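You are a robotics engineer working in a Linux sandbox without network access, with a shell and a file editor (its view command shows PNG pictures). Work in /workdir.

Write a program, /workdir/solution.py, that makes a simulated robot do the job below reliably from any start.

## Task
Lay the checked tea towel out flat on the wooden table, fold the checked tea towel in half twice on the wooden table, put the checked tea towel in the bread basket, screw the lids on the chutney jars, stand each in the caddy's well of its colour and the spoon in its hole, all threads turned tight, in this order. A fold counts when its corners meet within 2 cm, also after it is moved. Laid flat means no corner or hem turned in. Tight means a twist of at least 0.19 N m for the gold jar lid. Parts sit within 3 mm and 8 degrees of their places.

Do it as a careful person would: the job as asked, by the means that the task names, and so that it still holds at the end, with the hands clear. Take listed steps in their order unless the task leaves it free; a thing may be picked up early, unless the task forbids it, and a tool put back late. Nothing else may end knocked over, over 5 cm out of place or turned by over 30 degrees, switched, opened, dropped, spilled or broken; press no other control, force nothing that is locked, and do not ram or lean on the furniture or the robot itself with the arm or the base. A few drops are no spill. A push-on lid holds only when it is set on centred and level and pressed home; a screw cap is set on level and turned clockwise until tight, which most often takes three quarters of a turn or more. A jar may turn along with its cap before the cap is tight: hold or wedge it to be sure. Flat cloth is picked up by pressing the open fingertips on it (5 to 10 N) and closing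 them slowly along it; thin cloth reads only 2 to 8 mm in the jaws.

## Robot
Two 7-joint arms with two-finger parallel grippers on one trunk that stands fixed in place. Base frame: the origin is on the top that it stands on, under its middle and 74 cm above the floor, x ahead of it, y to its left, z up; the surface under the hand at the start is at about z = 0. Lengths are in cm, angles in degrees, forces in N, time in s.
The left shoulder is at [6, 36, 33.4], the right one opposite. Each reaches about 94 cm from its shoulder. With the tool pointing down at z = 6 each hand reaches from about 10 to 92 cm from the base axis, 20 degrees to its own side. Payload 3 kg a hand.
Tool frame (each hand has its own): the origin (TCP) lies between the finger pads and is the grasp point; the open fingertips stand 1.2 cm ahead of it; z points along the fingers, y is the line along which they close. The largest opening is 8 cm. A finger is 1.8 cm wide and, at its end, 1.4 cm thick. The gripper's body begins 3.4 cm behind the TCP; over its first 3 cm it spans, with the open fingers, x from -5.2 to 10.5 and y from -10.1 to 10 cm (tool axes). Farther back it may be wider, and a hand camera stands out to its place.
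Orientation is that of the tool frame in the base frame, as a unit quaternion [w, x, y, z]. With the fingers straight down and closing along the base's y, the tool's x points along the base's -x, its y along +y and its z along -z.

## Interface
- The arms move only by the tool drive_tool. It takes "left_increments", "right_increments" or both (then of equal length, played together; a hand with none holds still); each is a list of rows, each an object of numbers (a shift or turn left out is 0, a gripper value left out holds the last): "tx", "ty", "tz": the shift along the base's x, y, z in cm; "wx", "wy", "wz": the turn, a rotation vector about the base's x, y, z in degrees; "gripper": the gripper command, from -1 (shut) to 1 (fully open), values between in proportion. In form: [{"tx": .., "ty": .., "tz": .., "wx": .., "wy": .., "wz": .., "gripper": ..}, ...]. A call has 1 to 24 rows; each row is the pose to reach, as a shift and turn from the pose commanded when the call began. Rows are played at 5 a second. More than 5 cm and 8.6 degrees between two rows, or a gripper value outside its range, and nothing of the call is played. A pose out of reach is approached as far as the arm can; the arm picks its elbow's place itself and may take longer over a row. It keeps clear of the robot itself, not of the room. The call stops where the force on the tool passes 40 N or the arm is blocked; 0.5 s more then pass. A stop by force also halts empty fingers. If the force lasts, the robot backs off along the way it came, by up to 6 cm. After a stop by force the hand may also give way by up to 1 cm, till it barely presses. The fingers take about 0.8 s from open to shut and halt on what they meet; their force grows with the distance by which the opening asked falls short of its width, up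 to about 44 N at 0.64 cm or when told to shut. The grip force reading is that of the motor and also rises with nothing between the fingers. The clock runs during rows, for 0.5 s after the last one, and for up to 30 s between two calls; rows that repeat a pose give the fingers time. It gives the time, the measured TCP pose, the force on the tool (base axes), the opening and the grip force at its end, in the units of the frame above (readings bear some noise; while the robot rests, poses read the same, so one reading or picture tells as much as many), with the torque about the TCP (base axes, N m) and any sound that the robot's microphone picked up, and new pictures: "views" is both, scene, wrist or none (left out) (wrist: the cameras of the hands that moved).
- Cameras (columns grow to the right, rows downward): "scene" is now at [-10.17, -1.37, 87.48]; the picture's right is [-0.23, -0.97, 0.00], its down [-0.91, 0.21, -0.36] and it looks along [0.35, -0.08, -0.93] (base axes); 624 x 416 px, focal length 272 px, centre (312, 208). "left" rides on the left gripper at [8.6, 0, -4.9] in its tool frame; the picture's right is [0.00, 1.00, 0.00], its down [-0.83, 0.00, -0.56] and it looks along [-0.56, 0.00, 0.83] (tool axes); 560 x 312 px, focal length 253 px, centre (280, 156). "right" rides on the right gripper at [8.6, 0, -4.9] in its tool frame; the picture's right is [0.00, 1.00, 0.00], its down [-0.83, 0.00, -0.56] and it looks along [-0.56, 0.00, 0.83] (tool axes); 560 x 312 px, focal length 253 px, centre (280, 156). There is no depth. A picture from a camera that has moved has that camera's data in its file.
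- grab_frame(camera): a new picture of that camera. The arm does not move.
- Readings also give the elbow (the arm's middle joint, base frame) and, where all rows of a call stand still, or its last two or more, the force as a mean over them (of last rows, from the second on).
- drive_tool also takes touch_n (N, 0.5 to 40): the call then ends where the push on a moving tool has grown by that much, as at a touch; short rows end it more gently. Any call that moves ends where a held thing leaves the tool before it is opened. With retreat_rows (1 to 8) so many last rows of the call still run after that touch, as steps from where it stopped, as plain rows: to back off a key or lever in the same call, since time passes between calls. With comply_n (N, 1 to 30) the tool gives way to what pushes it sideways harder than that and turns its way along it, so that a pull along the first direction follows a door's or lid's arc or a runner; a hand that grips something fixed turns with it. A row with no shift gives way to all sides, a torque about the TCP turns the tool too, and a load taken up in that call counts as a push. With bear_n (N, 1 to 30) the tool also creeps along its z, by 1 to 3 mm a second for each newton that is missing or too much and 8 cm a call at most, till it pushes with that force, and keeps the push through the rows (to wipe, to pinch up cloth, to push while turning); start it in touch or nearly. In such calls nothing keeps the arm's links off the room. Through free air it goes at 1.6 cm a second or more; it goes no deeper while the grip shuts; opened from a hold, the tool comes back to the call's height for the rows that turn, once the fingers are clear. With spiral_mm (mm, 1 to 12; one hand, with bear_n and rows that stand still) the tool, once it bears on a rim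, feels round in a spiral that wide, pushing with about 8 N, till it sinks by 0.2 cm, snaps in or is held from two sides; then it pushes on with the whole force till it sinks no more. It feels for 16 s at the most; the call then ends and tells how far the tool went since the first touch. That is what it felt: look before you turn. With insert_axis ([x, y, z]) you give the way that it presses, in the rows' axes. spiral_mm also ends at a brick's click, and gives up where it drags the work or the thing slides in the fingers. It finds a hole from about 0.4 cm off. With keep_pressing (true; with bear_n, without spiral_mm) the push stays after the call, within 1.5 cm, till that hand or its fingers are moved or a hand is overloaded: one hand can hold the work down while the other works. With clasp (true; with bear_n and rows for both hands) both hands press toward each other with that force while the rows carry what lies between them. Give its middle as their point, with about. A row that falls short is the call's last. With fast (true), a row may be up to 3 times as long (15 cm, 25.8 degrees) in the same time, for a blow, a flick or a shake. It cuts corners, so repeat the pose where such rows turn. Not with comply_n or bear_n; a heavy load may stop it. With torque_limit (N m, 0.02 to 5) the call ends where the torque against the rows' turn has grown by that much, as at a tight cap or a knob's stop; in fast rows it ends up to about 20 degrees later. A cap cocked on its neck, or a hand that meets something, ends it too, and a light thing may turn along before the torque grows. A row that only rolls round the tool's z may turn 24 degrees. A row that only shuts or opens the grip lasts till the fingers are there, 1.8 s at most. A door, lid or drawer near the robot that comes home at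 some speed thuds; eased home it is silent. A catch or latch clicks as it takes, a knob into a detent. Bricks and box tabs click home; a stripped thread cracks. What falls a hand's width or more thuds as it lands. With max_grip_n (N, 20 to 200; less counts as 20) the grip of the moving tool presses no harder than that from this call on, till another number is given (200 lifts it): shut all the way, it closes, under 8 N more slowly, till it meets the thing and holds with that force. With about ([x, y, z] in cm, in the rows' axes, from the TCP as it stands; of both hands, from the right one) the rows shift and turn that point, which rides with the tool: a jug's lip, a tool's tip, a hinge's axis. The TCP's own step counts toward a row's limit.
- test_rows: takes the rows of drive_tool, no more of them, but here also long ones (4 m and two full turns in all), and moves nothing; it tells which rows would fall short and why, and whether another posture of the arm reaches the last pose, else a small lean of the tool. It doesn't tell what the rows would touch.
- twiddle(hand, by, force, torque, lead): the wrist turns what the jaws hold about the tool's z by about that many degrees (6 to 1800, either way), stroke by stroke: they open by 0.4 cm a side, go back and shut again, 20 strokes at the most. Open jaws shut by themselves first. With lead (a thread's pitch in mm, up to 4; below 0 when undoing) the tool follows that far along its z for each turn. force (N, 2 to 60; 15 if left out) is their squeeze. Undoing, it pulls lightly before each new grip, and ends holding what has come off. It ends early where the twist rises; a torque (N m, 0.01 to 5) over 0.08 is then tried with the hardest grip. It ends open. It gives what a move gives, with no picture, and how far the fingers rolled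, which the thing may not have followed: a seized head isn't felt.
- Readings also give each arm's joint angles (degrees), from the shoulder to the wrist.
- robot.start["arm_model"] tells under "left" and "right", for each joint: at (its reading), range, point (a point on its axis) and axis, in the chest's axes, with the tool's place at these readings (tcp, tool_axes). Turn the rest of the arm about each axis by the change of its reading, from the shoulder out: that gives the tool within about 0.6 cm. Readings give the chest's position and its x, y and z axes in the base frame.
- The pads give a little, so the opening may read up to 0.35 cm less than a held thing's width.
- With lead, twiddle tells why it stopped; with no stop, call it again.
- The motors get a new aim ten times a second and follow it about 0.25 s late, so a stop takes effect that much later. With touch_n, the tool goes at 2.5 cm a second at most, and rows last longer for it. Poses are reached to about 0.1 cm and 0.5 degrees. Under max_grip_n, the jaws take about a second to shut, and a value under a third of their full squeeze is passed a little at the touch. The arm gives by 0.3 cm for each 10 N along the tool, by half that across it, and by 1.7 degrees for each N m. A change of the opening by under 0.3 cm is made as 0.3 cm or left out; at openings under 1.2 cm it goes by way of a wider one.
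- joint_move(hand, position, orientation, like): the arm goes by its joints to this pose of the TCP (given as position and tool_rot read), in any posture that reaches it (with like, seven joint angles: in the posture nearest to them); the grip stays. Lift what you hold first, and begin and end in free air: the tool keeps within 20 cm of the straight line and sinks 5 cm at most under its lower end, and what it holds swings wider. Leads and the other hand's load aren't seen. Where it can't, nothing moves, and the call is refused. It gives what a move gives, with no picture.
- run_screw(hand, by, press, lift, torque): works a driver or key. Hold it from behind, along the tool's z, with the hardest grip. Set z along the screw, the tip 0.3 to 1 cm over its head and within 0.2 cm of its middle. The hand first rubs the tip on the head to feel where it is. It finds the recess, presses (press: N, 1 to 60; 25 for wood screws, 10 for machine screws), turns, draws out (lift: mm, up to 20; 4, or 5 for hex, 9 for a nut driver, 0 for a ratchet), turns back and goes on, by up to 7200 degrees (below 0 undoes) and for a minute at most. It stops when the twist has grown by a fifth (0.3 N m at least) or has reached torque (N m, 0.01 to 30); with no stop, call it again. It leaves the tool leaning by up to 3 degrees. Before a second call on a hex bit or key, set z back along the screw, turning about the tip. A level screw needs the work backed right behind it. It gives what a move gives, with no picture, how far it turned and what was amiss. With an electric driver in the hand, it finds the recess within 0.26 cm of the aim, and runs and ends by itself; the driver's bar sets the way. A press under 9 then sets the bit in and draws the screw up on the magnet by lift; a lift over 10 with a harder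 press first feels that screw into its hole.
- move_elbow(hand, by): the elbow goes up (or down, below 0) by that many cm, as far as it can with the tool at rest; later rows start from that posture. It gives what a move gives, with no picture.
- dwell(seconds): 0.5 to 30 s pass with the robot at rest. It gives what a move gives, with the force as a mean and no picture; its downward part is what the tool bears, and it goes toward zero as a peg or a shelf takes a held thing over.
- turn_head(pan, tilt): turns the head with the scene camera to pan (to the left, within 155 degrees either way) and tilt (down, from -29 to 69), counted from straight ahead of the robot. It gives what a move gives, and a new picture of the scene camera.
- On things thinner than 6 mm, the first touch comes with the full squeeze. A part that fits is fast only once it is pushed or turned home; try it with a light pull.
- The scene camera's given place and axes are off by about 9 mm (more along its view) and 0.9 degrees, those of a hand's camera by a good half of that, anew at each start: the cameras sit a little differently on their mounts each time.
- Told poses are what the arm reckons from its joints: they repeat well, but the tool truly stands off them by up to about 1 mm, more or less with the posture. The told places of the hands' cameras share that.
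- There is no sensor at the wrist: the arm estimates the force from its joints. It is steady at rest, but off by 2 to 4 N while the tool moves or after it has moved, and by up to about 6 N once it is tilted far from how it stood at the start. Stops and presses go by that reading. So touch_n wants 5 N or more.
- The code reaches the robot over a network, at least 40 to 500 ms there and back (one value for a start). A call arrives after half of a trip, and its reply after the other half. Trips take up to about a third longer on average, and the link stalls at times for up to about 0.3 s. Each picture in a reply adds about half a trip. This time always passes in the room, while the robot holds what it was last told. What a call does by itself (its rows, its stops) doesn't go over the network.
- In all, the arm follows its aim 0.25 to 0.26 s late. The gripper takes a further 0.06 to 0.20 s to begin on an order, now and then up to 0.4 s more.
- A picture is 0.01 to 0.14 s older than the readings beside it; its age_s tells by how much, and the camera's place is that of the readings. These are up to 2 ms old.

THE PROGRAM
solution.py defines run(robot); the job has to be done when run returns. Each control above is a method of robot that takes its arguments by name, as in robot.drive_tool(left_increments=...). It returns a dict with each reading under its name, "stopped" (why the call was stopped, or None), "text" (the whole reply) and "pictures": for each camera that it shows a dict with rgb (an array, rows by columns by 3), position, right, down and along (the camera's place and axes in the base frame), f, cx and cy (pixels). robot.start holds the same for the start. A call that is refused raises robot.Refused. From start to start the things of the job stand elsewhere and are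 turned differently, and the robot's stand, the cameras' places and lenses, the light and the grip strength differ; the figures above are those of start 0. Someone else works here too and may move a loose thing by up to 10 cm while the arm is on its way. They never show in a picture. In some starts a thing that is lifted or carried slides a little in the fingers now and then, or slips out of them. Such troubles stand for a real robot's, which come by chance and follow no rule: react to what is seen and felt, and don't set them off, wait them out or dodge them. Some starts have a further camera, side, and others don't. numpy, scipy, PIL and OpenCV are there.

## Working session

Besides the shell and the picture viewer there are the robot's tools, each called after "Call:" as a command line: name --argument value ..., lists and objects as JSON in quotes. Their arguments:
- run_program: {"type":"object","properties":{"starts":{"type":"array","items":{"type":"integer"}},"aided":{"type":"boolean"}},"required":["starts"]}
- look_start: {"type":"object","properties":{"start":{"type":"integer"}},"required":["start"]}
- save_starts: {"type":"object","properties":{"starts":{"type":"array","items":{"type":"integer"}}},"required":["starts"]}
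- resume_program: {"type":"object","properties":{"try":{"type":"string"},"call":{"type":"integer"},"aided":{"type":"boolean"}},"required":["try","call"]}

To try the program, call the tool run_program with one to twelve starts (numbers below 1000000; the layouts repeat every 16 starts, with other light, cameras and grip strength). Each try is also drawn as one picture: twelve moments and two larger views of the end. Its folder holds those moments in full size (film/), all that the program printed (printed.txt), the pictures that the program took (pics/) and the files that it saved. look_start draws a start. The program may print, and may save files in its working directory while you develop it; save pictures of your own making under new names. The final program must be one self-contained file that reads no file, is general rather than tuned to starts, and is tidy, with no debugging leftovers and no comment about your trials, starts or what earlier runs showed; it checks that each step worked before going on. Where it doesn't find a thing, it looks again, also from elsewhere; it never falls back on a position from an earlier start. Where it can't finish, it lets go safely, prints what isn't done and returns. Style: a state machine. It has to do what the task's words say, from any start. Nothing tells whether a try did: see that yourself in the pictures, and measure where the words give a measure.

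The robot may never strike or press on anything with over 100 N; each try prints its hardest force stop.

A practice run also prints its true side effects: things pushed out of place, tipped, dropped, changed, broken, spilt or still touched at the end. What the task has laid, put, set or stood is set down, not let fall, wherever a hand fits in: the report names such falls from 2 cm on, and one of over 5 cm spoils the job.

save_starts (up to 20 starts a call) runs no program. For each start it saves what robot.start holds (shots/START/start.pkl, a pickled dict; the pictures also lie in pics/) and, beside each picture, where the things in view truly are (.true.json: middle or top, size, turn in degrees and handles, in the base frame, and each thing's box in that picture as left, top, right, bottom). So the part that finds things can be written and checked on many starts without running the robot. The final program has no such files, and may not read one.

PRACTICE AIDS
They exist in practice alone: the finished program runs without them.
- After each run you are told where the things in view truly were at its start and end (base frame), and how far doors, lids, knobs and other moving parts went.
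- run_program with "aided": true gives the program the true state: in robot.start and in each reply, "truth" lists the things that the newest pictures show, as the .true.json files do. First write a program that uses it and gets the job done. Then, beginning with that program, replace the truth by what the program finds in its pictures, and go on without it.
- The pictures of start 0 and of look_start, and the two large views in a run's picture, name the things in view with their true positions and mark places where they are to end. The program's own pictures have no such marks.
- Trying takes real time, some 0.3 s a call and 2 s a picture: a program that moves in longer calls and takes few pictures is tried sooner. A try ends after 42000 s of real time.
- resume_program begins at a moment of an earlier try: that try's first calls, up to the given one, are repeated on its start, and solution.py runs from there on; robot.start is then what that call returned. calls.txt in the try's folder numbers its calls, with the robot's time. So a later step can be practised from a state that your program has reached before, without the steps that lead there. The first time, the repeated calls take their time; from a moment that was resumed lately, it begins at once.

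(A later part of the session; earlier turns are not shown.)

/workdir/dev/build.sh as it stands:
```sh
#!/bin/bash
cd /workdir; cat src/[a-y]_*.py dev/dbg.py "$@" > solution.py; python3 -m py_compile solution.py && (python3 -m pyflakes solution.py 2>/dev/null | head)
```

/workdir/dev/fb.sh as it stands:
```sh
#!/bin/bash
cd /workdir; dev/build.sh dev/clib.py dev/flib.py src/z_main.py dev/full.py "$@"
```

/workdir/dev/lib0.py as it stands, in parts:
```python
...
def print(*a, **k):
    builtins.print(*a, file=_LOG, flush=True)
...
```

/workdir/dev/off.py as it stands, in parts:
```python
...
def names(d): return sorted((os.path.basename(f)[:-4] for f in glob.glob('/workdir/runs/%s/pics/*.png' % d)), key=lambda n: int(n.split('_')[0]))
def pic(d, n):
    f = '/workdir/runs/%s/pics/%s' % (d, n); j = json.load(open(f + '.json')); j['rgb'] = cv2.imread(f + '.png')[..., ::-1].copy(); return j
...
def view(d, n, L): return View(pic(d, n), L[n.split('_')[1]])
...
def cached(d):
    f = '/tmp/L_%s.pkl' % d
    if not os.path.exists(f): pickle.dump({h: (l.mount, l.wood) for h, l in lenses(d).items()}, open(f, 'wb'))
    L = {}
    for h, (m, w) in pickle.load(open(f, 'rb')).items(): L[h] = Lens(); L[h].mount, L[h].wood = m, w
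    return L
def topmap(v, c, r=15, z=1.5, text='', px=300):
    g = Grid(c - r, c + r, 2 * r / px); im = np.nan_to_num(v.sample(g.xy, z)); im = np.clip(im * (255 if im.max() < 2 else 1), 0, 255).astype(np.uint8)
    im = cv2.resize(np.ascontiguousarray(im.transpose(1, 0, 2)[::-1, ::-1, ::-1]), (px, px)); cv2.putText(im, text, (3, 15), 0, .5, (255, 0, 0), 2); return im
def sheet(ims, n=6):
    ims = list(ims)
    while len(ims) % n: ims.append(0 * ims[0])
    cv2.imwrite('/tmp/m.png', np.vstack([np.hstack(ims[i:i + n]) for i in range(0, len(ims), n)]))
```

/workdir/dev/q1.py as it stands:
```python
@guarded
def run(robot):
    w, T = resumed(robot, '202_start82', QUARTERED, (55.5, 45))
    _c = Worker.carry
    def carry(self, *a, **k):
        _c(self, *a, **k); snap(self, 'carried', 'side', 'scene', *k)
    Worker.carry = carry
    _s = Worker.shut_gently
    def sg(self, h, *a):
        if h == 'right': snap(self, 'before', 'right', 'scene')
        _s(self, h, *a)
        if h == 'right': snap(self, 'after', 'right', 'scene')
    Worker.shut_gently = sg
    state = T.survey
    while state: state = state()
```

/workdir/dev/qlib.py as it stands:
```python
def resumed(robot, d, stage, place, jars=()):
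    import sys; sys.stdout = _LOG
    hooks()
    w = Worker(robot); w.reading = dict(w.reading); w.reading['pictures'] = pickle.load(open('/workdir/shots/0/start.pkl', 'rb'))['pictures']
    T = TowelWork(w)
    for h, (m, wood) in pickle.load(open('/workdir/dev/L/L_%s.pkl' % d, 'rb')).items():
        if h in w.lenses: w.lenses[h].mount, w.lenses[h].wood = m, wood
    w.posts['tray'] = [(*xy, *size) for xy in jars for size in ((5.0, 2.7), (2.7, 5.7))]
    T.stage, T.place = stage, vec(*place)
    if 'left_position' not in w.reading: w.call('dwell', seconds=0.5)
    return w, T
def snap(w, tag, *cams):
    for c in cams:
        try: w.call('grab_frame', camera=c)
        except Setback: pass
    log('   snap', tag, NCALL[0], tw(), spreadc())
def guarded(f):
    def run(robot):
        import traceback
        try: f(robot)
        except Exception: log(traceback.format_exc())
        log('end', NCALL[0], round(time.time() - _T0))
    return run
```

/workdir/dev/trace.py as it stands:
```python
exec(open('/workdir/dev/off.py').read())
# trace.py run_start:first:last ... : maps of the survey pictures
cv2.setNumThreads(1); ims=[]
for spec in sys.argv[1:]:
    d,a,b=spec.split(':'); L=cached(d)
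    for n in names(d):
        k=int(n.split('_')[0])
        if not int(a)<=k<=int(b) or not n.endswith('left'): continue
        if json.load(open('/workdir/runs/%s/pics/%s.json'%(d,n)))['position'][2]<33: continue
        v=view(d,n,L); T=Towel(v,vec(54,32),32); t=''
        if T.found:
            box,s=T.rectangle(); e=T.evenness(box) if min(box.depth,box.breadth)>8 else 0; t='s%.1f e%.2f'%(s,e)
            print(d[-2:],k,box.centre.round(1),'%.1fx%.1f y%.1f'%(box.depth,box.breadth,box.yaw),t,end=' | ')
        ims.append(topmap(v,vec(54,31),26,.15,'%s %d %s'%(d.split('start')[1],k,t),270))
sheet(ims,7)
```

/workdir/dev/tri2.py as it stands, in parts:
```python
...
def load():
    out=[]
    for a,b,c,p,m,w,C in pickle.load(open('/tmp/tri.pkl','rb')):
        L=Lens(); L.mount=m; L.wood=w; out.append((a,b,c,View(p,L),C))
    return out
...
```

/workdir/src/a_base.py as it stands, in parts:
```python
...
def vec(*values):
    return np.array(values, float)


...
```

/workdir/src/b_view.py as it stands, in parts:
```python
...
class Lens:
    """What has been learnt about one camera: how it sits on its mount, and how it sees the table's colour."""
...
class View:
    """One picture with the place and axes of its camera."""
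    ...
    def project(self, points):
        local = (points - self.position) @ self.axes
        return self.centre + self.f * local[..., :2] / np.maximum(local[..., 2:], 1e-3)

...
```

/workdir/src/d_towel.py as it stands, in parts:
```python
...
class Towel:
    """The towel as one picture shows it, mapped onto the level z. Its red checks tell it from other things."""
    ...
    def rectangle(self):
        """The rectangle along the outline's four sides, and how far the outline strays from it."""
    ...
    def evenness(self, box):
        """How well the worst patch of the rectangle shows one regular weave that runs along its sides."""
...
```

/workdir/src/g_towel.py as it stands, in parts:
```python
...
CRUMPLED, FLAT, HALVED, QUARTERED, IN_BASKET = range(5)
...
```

Call:
resume_program --try "202_start82" --call 265 --aided true

```text
start 82: the program ran to its end; ended at 518 s after 36 calls; force stops 0; side effects: naan towel is still touched; picture: runs/203_start82/film.png
truly, at the start (base frame, cm): checked tea towel middle [22.6, -24.2, 1.8], its own corners [[19.6, -16.6, 0.1], [14.1, -22.2, 2.0], [29.0, -35.4, 0.3], [36.9, -20.6, 0.1]], 31% lying open; wooden table top [36.9, -26.2, 0.0], turned -90.0 degrees; bread basket top [21.6, -57.0, 0.5], turned -86.0 degrees; wooden caddy middle [20.5, 4.9, 1.2], turned -80.0 degrees; cilantro chutney jar middle [31.1, 20.7, 3.0], turned -82.0 degrees; tomato chutney jar middle [23.4, 19.6, 3.0], turned -82.0 degrees; chutney spoon middle [19.9, 15.9, 6.3], turned -82.0 degrees; gold jar lid middle [15.6, 18.5, 1.1], turned -82.0 degrees; gold jar lid middle [7.9, 17.4, 1.1], turned -82.0 degrees; leaflet middle [62.4, -21.5, 13.3], turned -91.0 degrees; bread basket middle [21.6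, -57.0, 2.0], turned -86.0 degrees
truly, at the end (base frame, cm): checked tea towel middle [53.0, 28.8, 30.8], its own corners [[57.0, 29.3, 40.5], [57.4, 29.4, 39.7], [58.0, 29.1, 40.0], [57.6, 29.2, 39.3]], 8% lying open; wooden table top [36.9, -26.2, 0.0], turned -90.0 degrees; bread basket top [21.6, -57.0, 0.5], turned -86.0 degrees; wooden caddy middle [20.5, 4.9, 1.2], turned -80.0 degrees; cilantro chutney jar middle [31.1, 20.7, 3.0], turned -82.0 degrees; tomato chutney jar middle [23.4, 19.6, 3.0], turned -82.0 degrees; chutney spoon middle [19.9, 15.9, 6.3], turned -82.0 degrees; gold jar lid middle [15.6, 18.5, 1.1], turned -82.0 degrees; gold jar lid middle [7.9, 17.4, 1.1], turned -82.0 degrees; bread basket middle [21.6, -57.0, 2.0], turned -86.0 degrees; leaflet middle [62.4, -21.5, 13.3], turned -91.0 degrees
```

```bash
cd /workdir; cat runs/203_start82/log.txt | cut -c1-220; awk '$1>=236 && $1<=290' runs/202_start82/calls.txt | awk '{printf "%s:%s:%s ", $1,$2,substr($4,1,4)}'; ls runs/203_start82/pics/*.png runs/203_start82/film
```

```text
survey  478.4 call 0
   look o False  
         open 0.09 top 29.8 [[55.5,38.1,28.6],[55.6,38.0,27.7],[55.3,37.8,27.9],[55.4,37.8,27.3]] SPREAD 1.34
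   look l False  
         open 0.08 top 41.3 [[57.2,29.3,40.6],[57.4,29.3,39.8],[58.0,29.1,40.0],[57.9,29.2,39.4]] SPREAD 1.39
   look l False  
         open 0.08 top 32.2 [[36.1,-1.2,31.4],[36.3,-1.4,30.6],[36.3,-1.8,30.9],[36.4,-1.7,30.2]] SPREAD 1.33
   look l False [ 26.22 -37.76] 15.9x5.7 y23.8 s3.08 e0.00  
         open 0.09 top 32.3 [[28.7,-23.4,31.6],[28.9,-23.6,30.7],[28.8,-24.0,31.0],[28.8,-23.8,30.3]] SPREAD 1.36
   look o False  
         open 0.08 top 31.2 [[48.7,39.8,31.2],[49.2,39.7,30.5],[49.5,39.4,30.9],[49.6,39.5,30.2]] SPREAD 1.38
   look o False  
         open 0.08 top 31.2 [[48.7,39.8,31.2],[49.2,39.7,30.5],[49.5,39.3,30.9],[49.6,39.5,30.2]] SPREAD 1.38
   look l False  
         open 0.09 top 41.3 [[30.2,30.0,40.6],[30.5,30.0,39.8],[30.9,29.6,40.0],[30.7,29.8,39.3]] SPREAD 1.41
   look o False  
         open 0.10 top 29.6 [[55.6,38.3,28.6],[55.7,38.1,27.7],[55.4,37.8,27.9],[55.6,38.1,27.3]] SPREAD 1.32
   look l False [74.12 21.25] 7.4x17.8 y4.2 s2.70 e0.00  
         open 0.08 top 41.2 [[57.0,29.3,40.5],[57.4,29.4,39.7],[58.0,29.1,40.0],[57.6,29.2,39.3]] SPREAD 1.35
SETBACK the towel is not to be seen
Traceback (most recent call last):
  File "solution.py", line 2575, in run
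    try: f(robot)
         ~^^^^^^^
  File "solution.py", line 2593, in run
    while state: state = state()
                         ~~~~~^^
  File "solution.py", line 2487, in g
    try: r = f(self, *a, **k)
             ~^^^^^^^^^^^^^^^
  File "solution.py", line 1422, in survey
    towel = self.find_towel()
  File "solution.py", line 1194, in find_towel
    raise Setback("the towel is not to be seen")
<run_path>.Setback: the towel is not to be seen

end 36 1196
236:426.9:driv 237:428.8:driv 238:428.9:test 239:432.3:driv 240:432.3:grab 241:432.6:test 242:435.5:driv 243:437.2:driv 244:439.6:driv 245:440.6:driv 246:440.6:test 247:443.4:driv 248:443.4:grab 249:443.7:test 250:445.8:driv 251:447.6:driv 252:450.4:driv 253:452.1:driv 254:452.2:test 255:454.6:driv 256:454.6:grab 257:460.2:driv 258:461.3:driv 259:463.9:driv 260:471.6:driv 261:472.6:driv 262:476.3:driv 263:476.4:test 264:478.4:driv 265:478.4:grab 266:478.8:test 267:483.2:driv 268:489.3:driv 269:491.7:driv 270:495.4:driv 271:496.4:driv 272:497.8:driv 273:499.3:driv 274:499.4:test 275:502.8:driv 276:505.1:move 277:509.9:driv 278:511.9:dwel 279:512.0:grab 280:516.6:driv 281:518.0:driv 282:519.2:driv 283:520.0:driv 284:520.0:test 285:525.4:driv 286:525.5:grab 287:526.0:test 288:526.0:test 289:526.1:test 290:526.2:test runs/203_start82/pics/305_right.png
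runs/203_start82/pics/312_left.png
runs/203_start82/pics/315_left.png
runs/203_start82/pics/318_left.png
runs/203_start82/pics/321_left.png
runs/203_start82/pics/327_right.png
runs/203_start82/pics/330_right.png
runs/203_start82/pics/336_left.png
runs/203_start82/pics/340_left.png
runs/203_start82/pics/343_left.png

runs/203_start82/film:
00_0s.png
01_28s.png
02_56s.png
03_73s.png
04_103s.png
05_142s.png
06_182s.png
07_235s.png
08_296s.png
09_352s.png
10_437s.png
11_518s.png
```

```bash
cd /workdir && sed -i "s/state = T.survey/snap(w, 'hanging', 'side', 'scene', 'left'); state = T.hand_over/" dev/q1.py && dev/fb.sh dev/qlib.py dev/q1.py
```

```text
(no output)
```

Call:
resume_program --try "202_start82" --call 265 --aided true

```text
start 82: the program ran to its end; ended at 533 s after 44 calls; force stops 0; side effects: none; picture: runs/204_start82/film.png
truly, at the start (base frame, cm): checked tea towel middle [22.6, -24.2, 1.8], its own corners [[19.6, -16.6, 0.1], [14.1, -22.2, 2.0], [29.0, -35.4, 0.3], [36.9, -20.6, 0.1]], 31% lying open; wooden table top [36.9, -26.2, 0.0], turned -90.0 degrees; bread basket top [21.6, -57.0, 0.5], turned -86.0 degrees; wooden caddy middle [20.5, 4.9, 1.2], turned -80.0 degrees; cilantro chutney jar middle [31.1, 20.7, 3.0], turned -82.0 degrees; tomato chutney jar middle [23.4, 19.6, 3.0], turned -82.0 degrees; chutney spoon middle [19.9, 15.9, 6.3], turned -82.0 degrees; gold jar lid middle [15.6, 18.5, 1.1], turned -82.0 degrees; gold jar lid middle [7.9, 17.4, 1.1], turned -82.0 degrees; leaflet middle [62.4, -21.5, 13.3], turned -91.0 degrees; bread basket middle [21.6, -57.0, 2.0], turned -86.0 degrees
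truly, at the end (base frame, cm): checked tea towel middle [23.1, -57.7, 0.9], its own corners [[31.0, -48.3, 0.9], [31.4, -48.8, 0.6], [30.8, -48.9, 1.8], [31.7, -49.5, 0.8]], 26% lying open; wooden table top [36.9, -26.2, 0.0], turned -90.0 degrees; bread basket top [21.6, -57.0, 0.5], turned -86.0 degrees; wooden caddy middle [20.5, 4.9, 1.2], turned -80.0 degrees; cilantro chutney jar middle [31.1, 20.7, 3.0], turned -82.0 degrees; tomato chutney jar middle [23.4, 19.6, 3.0], turned -82.0 degrees; chutney spoon middle [19.9, 15.9, 6.3], turned -82.0 degrees; gold jar lid middle [15.6, 18.5, 1.1], turned -82.0 degrees; gold jar lid middle [7.9, 17.4, 1.1], turned -82.0 degrees; bread basket middle [21.6, -57.0, 2.0], turned -86.0 degrees
```

```bash
cd /workdir; cat runs/204_start82/log.txt | cut -c1-200; ls runs/204_start82/pics/ | grep png | tr '\n' ' '
```

```text
   snap hanging 3 open 0.08 top 28.6 [[54.2,45.4,28.3],[54.7,44.8,28.2],[54.5,44.7,28.6],[54.9,44.3,28.4]] SPREAD 1.31
hand_over  478.4 call 3
   basket (array([ 21.75, -57.  ]), 4) ([21.6, -57.0], 4.0)
   snap carried 12 open 0.09 top 30.7 [[36.8,-13.6,30.4],[37.3,-14.2,30.3],[37.0,-14.3,30.7],[37.4,-14.7,30.6]] SPREAD 1.27
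   snap before 15 open 0.08 top 30.7 [[36.8,-13.5,30.4],[37.3,-14.2,30.3],[37.0,-14.2,30.7],[37.4,-14.7,30.6]] SPREAD 1.36
   grip right 0.48
   shut c2 [ 37.  -14.3  30.7] 3:(0.4,-0.4,-0.2) 0:(-0.2,0.7,-0.3) 1:(0.3,0.1,-0.4) SPREAD 1.26 mid [37.2, -14.6, 18.4] w 0.48 0.48 call 18
   snap after 20 open 0.08 top 30.7 [[36.8,-13.6,30.4],[37.3,-14.2,30.3],[37.0,-14.3,30.7],[37.4,-14.7,30.5]] SPREAD 1.26
   given c2 [ 36.4 -14.8  30.6] 3:(0.9,0.0,-0.1) 0:(0.6,1.4,-0.2) 1:(2.2,1.2,-0.7) SPREAD 2.60 mid [37.1, -14.7, 18.3] w 2.99 0.48 call 26
put_in_basket  511.9 call 26
   snap carried 30 open 0.08 top 30.4 [[8.6,-64.0,30.1],[10.2,-64.1,29.7],[8.1,-65.4,30.4],[9.0,-65.3,30.3]] SPREAD 2.57
   basket (array([ 21.75, -56.75]), 3) ([21.6, -57.0], 4.0)
   snap carried 37 open 0.23 top 7.3 [[27.1,-49.5,5.9],[28.4,-50.3,5.7],[26.4,-49.9,6.9],[27.2,-50.4,6.9]] SPREAD 2.37
   free c2 [ 30.8 -48.9   1.8] 3:(0.9,-0.6,-0.9) 0:(0.2,0.5,-0.8) 1:(0.6,0.1,-1.2) SPREAD 1.41 mid [23.0, -57.6, 1.0] w 2.99 2.96 call 41
check_basket  527.5 call 41
   basket (array([ 21.75, -57.  ]), 4) ([21.6, -57.0], 4.0)
   BASKET [ 21.75 -57.  ] 4 open 0.26 top 2.7 [[31.0,-48.3,0.9],[31.4,-48.8,0.6],[30.8,-48.9,1.8],[31.7,-49.5,0.8]] SPREAD 1.47
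end 44 231
306_right.png 307_side.png 308_scene.png 309_left.png 312_right.png 316_side.png 317_scene.png 318_left.png 320_right.png 321_scene.png 324_right.png 325_right.png 326_scene.png 332_right.png 334_side.png 335_scene.png 336_right.png 338_right.png 340_side.png 341_scene.png 342_right.png 346_right.png 349_right.png 
```

```bash
cd /workdir && cat > dev/crops.py <<'EOF'
exec(open('/workdir/dev/off.py').read())
# crops.py run name:x,y,z ... : crops round a point
d=sys.argv[1]; ims=[]
for a in sys.argv[2:]:
    n,p=a.split(':'); p=vec(*map(float,p.split(','))); j=pic(d,n); v=View(j,Lens()); u=v.project(p); r=j['f']*16/((p-j['position'])@np.array(j['along']))
    M=np.array([[r/190,0,u[0]-r],[0,r/190,u[1]-r]]); im=cv2.warpAffine(j['rgb'][...,::-1].copy(),M,(380,380),flags=cv2.WARP_INVERSE_MAP|cv2.INTER_CUBIC)
    cv2.putText(im,n,(3,15),0,.5,(255,0,0),2); ims.append(im)
sheet(ims,5)
EOF
python3 dev/crops.py 204_start82 307_side:56,43,17 308_scene:56,43,17 316_side:37,-14,18 317_scene:37,-14,18 320_right:37,-14,18 326_scene:37,-14,18 334_side:9,-65,18 340_side:22,-57,2 341_scene:22,-57,2 349_right:22,-57,1
```

```text
(no output)
```

View /tmp/m.png

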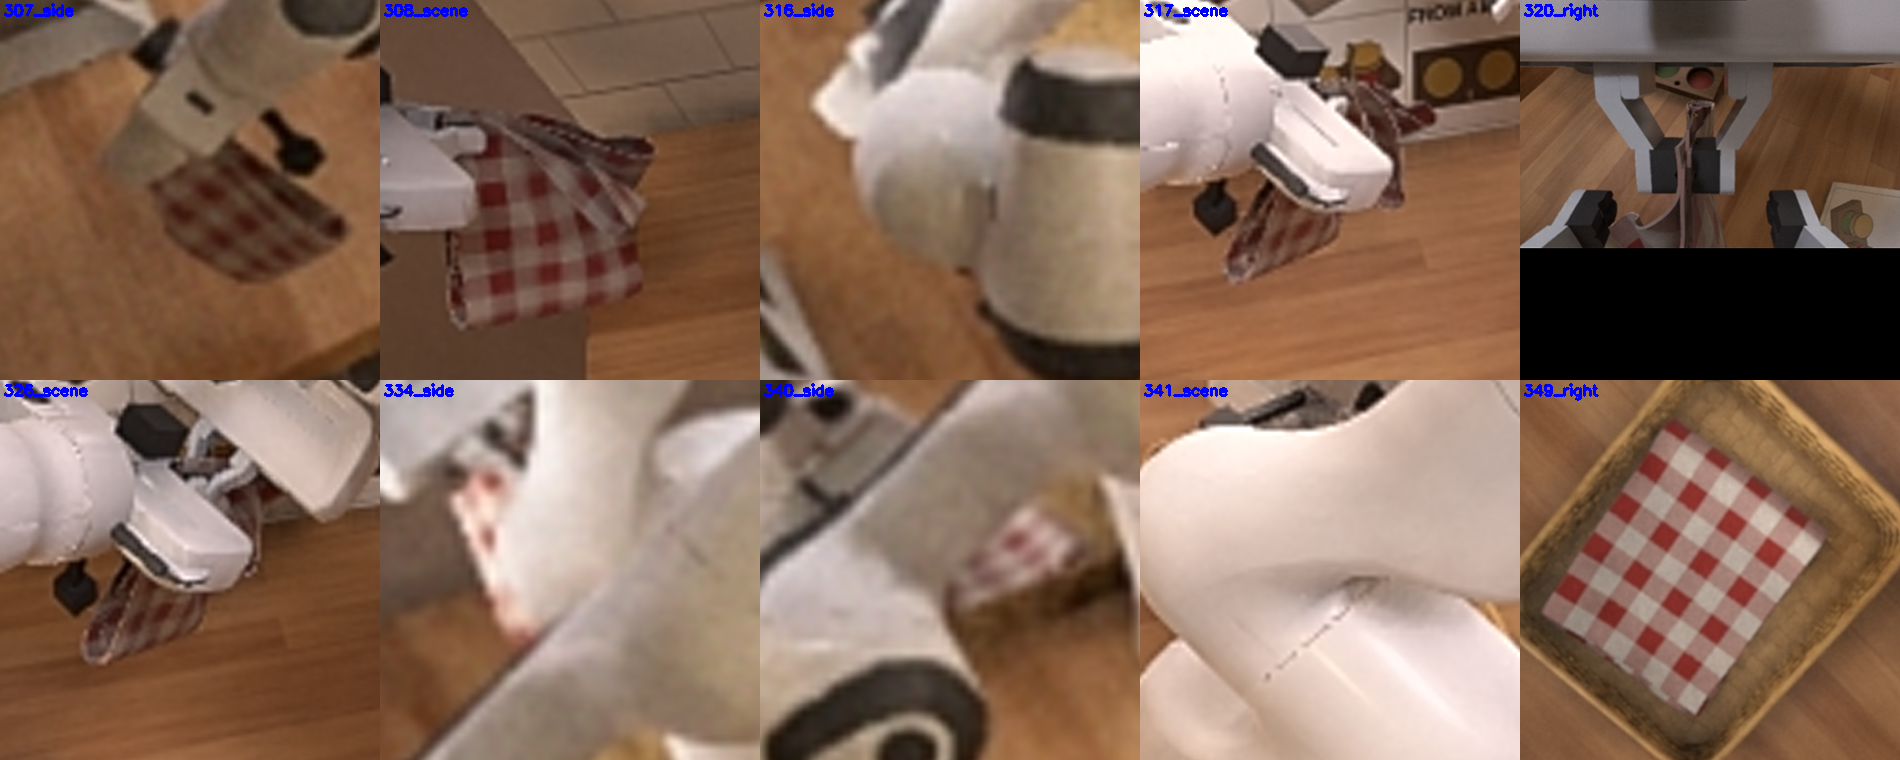

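```bash
cd /workdir && python3 - <<'EOF'
exec(open('dev/off.py').read())
ims=[]
for n in '309_left 318_left 320_right 325_right 332_right 336_right 338_right 342_right 346_right'.split():
    im=cv2.imread('runs/204_start82/pics/%s.png'%n); cv2.putText(im,n,(3,15),0,.5,(255,0,0),2); ims.append(im)
sheet(ims,3)
EOF
```

```text
(no output)
```

View /tmp/m.png

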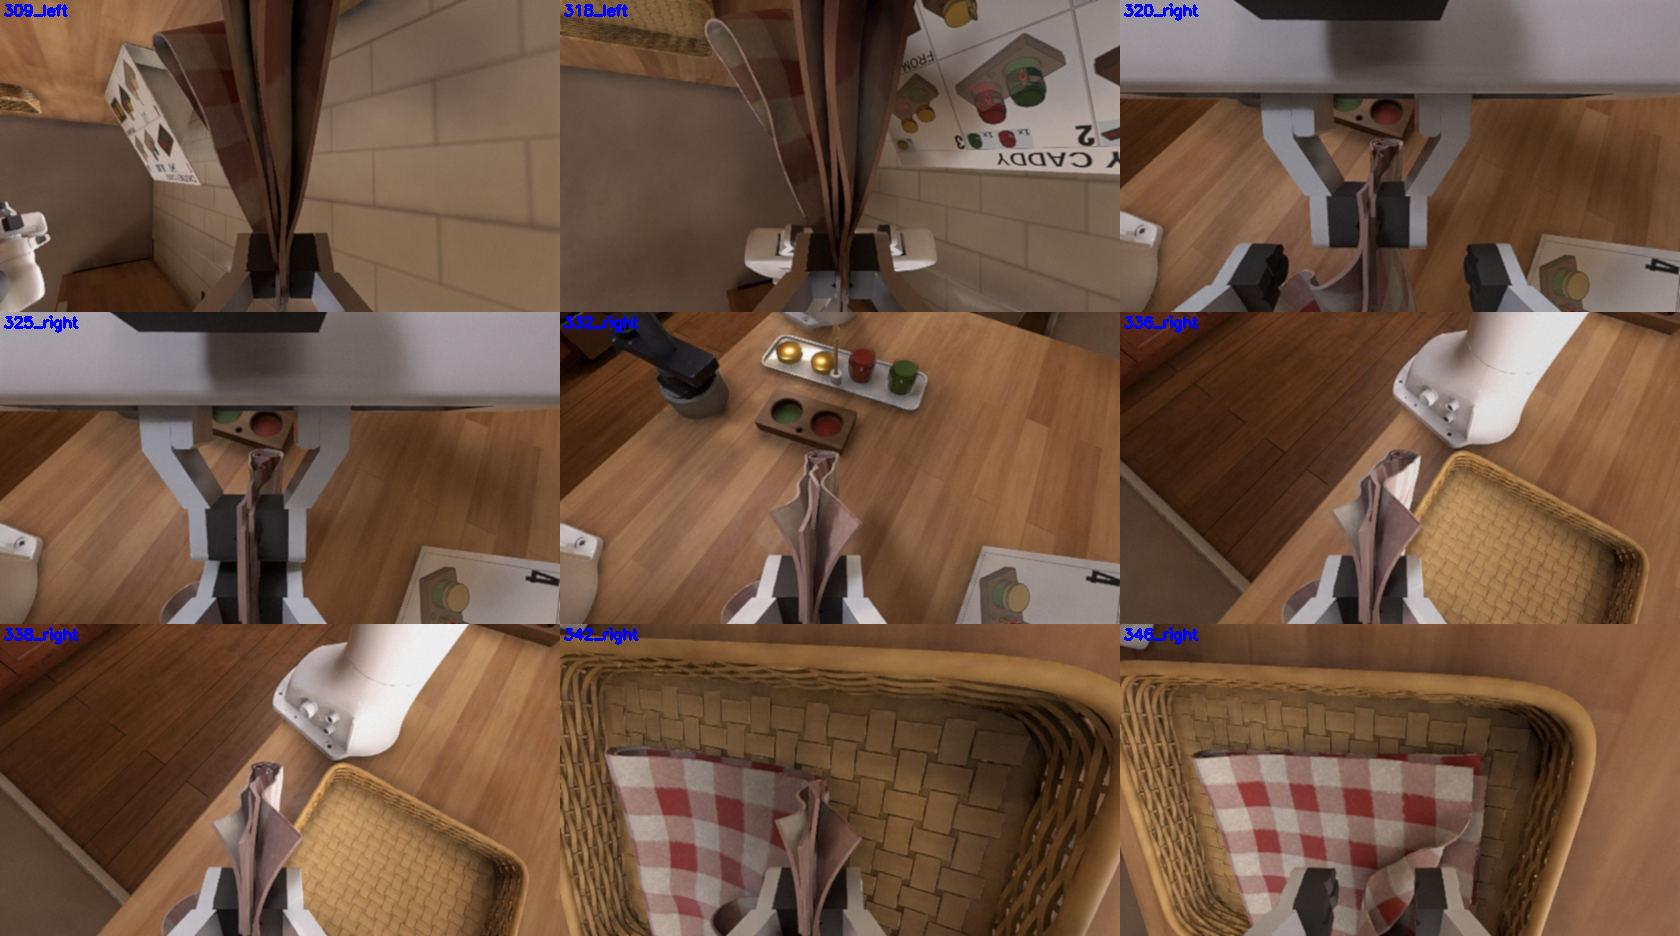

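```bash
cd /workdir; cat > dev/q2.py <<'EOF'
@guarded
def run(robot):
    w, T = resumed(robot, '202_start82', QUARTERED, (55.5, 45))
    state = T.hand_over
    while state: state = state()
EOF
dev/fb.sh dev/qlib.py dev/q2.py
```

```text
(no output)
```

Call:
resume_program --try "202_start82" --call 265

```text
start 82: the program ran to its end; ended at 528 s after 24 calls; force stops 0; side effects: none; picture: runs/205_start82/film.png
truly, at the start (base frame, cm): checked tea towel middle [22.6, -24.2, 1.8], its own corners [[19.6, -16.6, 0.1], [14.1, -22.2, 2.0], [29.0, -35.4, 0.3], [36.9, -20.6, 0.1]], 31% lying open; wooden table top [36.9, -26.2, 0.0], turned -90.0 degrees; bread basket top [21.6, -57.0, 0.5], turned -86.0 degrees; wooden caddy middle [20.5, 4.9, 1.2], turned -80.0 degrees; cilantro chutney jar middle [31.1, 20.7, 3.0], turned -82.0 degrees; tomato chutney jar middle [23.4, 19.6, 3.0], turned -82.0 degrees; chutney spoon middle [19.9, 15.9, 6.3], turned -82.0 degrees; gold jar lid middle [15.6, 18.5, 1.1], turned -82.0 degrees; gold jar lid middle [7.9, 17.4, 1.1], turned -82.0 degrees; leaflet middle [62.4, -21.5, 13.3], turned -91.0 degrees; bread basket middle [21.6, -57.0, 2.0], turned -86.0 degrees
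truly, at the end (base frame, cm): checked tea towel middle [23.0, -57.2, 1.1], its own corners [[31.3, -48.9, 0.7], [31.6, -49.3, 0.6], [30.7, -49.0, 1.5], [31.6, -49.7, 0.8]], 26% lying open; wooden table top [36.9, -26.2, 0.0], turned -90.0 degrees; bread basket top [21.6, -57.0, 0.5], turned -86.0 degrees; wooden caddy middle [20.5, 4.9, 1.2], turned -80.0 degrees; cilantro chutney jar middle [31.1, 20.7, 3.0], turned -82.0 degrees; tomato chutney jar middle [23.4, 19.6, 3.0], turned -82.0 degrees; chutney spoon middle [19.9, 15.9, 6.3], turned -82.0 degrees; gold jar lid middle [15.6, 18.5, 1.1], turned -82.0 degrees; gold jar lid middle [7.9, 17.4, 1.1], turned -82.0 degrees; bread basket middle [21.6, -57.0, 2.0], turned -86.0 degrees
```

```bash
cd /workdir; cat runs/205_start82/log.txt | cut -c1-200; ls runs/205_start82/pics/ | grep png | tr '\n' ' '
```

```text
hand_over  478.4 call 0
   basket (array([ 21.75, -57.  ]), 3) []
   grip right 0.48
put_in_basket  507.8 call 14
   basket (array([ 21.75, -56.75]), 3) []
check_basket  522.4 call 21
   basket (array([ 21.75, -57.  ]), 3) []
   BASKET [ 21.75 -57.  ] 3  
end 24 179
306_right.png 309_right.png 324_right.png 331_right.png 
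```

```bash
cd /workdir && python3 - <<'EOF'
exec(open('dev/off.py').read())
L=cached('202_start82'); ims=[]
for d,n in (('205_start82','331_right'),('204_start82','349_right'),('202_start82','327_right')):
    v=view(d,n,L); T=Towel(v,vec(21,-57),z=1.5); box,s=T.rectangle(); print(s,T.evenness(box),box.centre,box.yaw); ims.append(topmap(v,vec(22,-57),16,text=d,px=450))
sheet(ims,3)
EOF
```

```text
0.7052825500599784 0.8788926209267235 [ 22.93 -57.83] 8.974873592756097
0.3242697294544854 0.9199665012058355 [ 23.03 -58.12] 9.469804676014274
2.289958547948145 0.3426376784638293 [ 23.23 -57.69] 10.594459107941011
```

View /tmp/m.png

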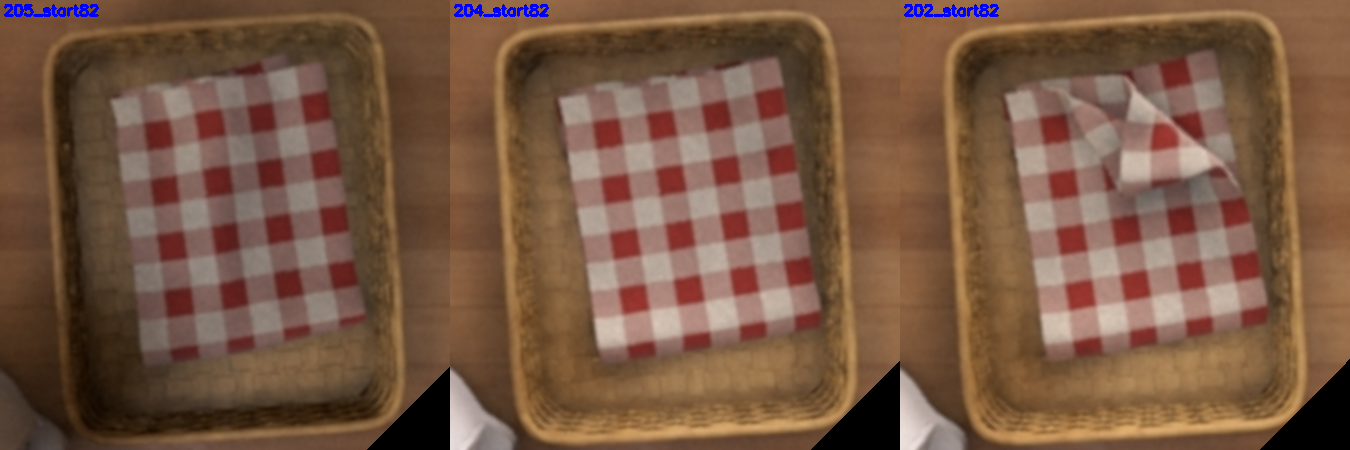

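```bash
cd /workdir && cat > /tmp/b4.py <<'EOF'
exec(open('dev/off.py').read())
ims=[]; maps=[]
for s in range(77,89):
    d='202_start%d'%s; N=names(d); L=cached(d)
    for i,n in enumerate(N[:-2]):
        j=json.load(open('runs/%s/pics/%s.json'%(d,n)))
        if n.endswith('left') and N[i+1]=='%03d_right'%(int(n[:-5])+1) and j['position'][0]>44 and j['position'][1]>50:
            im=cv2.imread('runs/%s/pics/%s.png'%(d,n))[:,80:480].copy(); cv2.putText(im,'%d %s'%(s,n),(3,15),0,.5,(255,255,0),2); ims.append(cv2.resize(im,(310,242)))
            maps.append(topmap(view(d,N[i+2],L),vec(57,30),23,.2,'%d %s'%(s,N[i+2]),310)[70:240])
            T=Towel(view(d,N[i-2],L),vec(57,30)); b,st=T.rectangle(); T2=Towel(view(d,N[i+2],L),vec(57,30)); b2,st2=T2.rectangle()
            print(s,n,'flat',b.centre,'%.1fx%.1f y%.1f'%(b.depth,b.breadth,b.yaw),'-> strip',b2.centre,'%.1fx%.1f y%.1f e%.2f'%(b2.depth,b2.breadth,b2.yaw,T2.evenness(b2)))
sheet([np.vstack(x) for x in zip(ims,maps)],6)
EOF
python3 /tmp/b4.py
```

```text
77 156_left flat [54.57 26.5 ] 13.1x22.9 y-38.9 -> strip [52.49 29.87] 29.9x39.8 y4.8 e0.74
77 203_left flat [56.28 30.09] 29.7x39.5 y4.8 -> strip [54.02 29.3 ] 29.8x40.1 y0.2 e0.82
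77 258_left flat [58.03 29.77] 29.2x40.0 y-0.3 -> strip [53.93 29.57] 29.6x40.0 y0.5 e0.81
77 433_left flat [54.47 26.17] 12.8x22.9 y-39.9 -> strip [54.06 29.73] 28.6x39.6 y2.2 e0.85
77 502_left flat [59.09 29.84] 31.8x39.5 y0.5 -> strip [56.36 29.28] 16.0x40.0 y-0.6 e0.90
78 158_left flat [54.93 25.47] 12.1x22.5 y-37.9 -> strip [54.76 29.45] 31.6x39.9 y0.3 e0.81
78 212_left flat [59.37 29.78] 31.9x39.6 y0.0 -> strip [56.22 29.3 ] 16.1x40.3 y-0.1 e0.93
79 210_left flat [59.22 29.71] 31.9x39.5 y-0.2 -> strip [56.66 29.22] 16.0x40.1 y-1.9 e0.92
80 229_left flat [48.8  23.28] 18.2x25.9 y28.6 -> strip [55.08 28.68] 31.4x39.4 y0.6 e0.89
80 274_left flat [59.1  29.84] 31.6x39.5 y-0.1 -> strip [56.86 28.54] 14.9x40.0 y-3.7 e0.41
80 612_left flat [59.33 29.75] 31.6x39.4 y-0.5 -> strip [56.55 29.25] 15.9x40.0 y-2.4 e0.93
80 918_left flat [53.51 24.54] 15.5x23.2 y-42.4 -> strip [54.82 29.06] 31.3x39.8 y-0.3 e0.92
80 960_left flat [59.16 29.85] 31.8x39.2 y-0.0 -> strip [55.2  27.93] 16.1x39.9 y-2.4 e0.76
81 210_left flat [58.98 29.27] 31.8x39.4 y-0.3 -> strip [55.59 28.73] 15.9x40.0 y0.1 e0.91
81 639_left flat [59.32 29.69] 31.5x39.3 y-0.8 -> strip [55.23 28.34] 15.9x39.8 y-6.5 e0.87
82 202_left flat [59.18 29.95] 31.9x39.4 y-0.4 -> strip [55.74 29.64] 16.1x40.2 y-0.3 e0.91
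82 530_left flat [46.02 24.84] 16.4x24.9 y-29.0 -> strip [53.32 26.31] 29.0x39.3 y-11.0 e0.52
82 596_left flat [59.45 29.63] 31.8x39.3 y0.6 -> strip [54.68 29.7 ] 16.0x40.1 y1.2 e0.91
83 158_left flat [54.34 25.21] 13.4x24.0 y-43.2 -> strip [54.38 29.84] 31.5x39.8 y1.9 e0.84
83 214_left flat [59.37 29.81] 31.9x39.5 y0.5 -> strip [57.36 31.56] 15.7x40.2 y-7.6 e0.52
83 359_left flat [49.69 27.27] 13.9x24.5 y-32.4 -> strip [51.59 28.21] 23.9x39.5 y-1.8 e0.62
83 541_left flat [51.47 23.85] 24.7x15.7 y43.2 -> strip [54.62 29.92] 31.1x39.5 y-0.7 e0.88
83 592_left flat [59.03 29.86] 31.7x39.5 y-0.1 -> strip [55.4  30.41] 15.9x40.0 y-0.4 e0.92
84 216_left flat [59.29 29.79] 31.8x39.3 y-0.2 -> strip [56.02 29.64] 16.0x39.9 y0.1 e0.92
84 913_left flat [51.22 25.74] 15.8x25.2 y-34.5 -> strip [54.29 28.78] 30.8x39.6 y-1.6 e0.65
84 972_left flat [59.31 29.5 ] 31.5x39.3 y-0.1 -> strip [55.23 28.01] 15.9x39.8 y0.3 e0.90
85 203_left flat [59.21 29.85] 31.9x39.4 y-0.1 -> strip [55.8  29.49] 16.0x40.2 y-0.5 e0.91
86 153_left flat [54.27 24.84] 12.8x23.6 y-41.5 -> strip [55.05 29.43] 31.7x39.8 y0.2 e0.91
86 200_left flat [59.24 29.85] 31.9x39.5 y0.1 -> strip [56.03 29.43] 16.1x40.3 y-0.4 e0.91
87 187_left flat [55.13 25.81] 11.1x22.1 y-36.1 -> strip [54.22 29.97] 31.4x39.8 y2.1 e0.80
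87 241_left flat [59.41 29.9 ] 31.9x39.4 y0.7 -> strip [56.5  29.29] 16.0x40.0 y-0.5 e0.92
88 160_left flat [53.78 24.55] 12.4x24.1 y-41.5 -> strip [54.73 29.28] 31.6x39.8 y-0.2 e0.84
88 214_left flat [59.36 29.76] 31.9x39.6 y-0.2 -> strip [56.21 28.97] 16.0x40.3 y-1.8 e0.93
```

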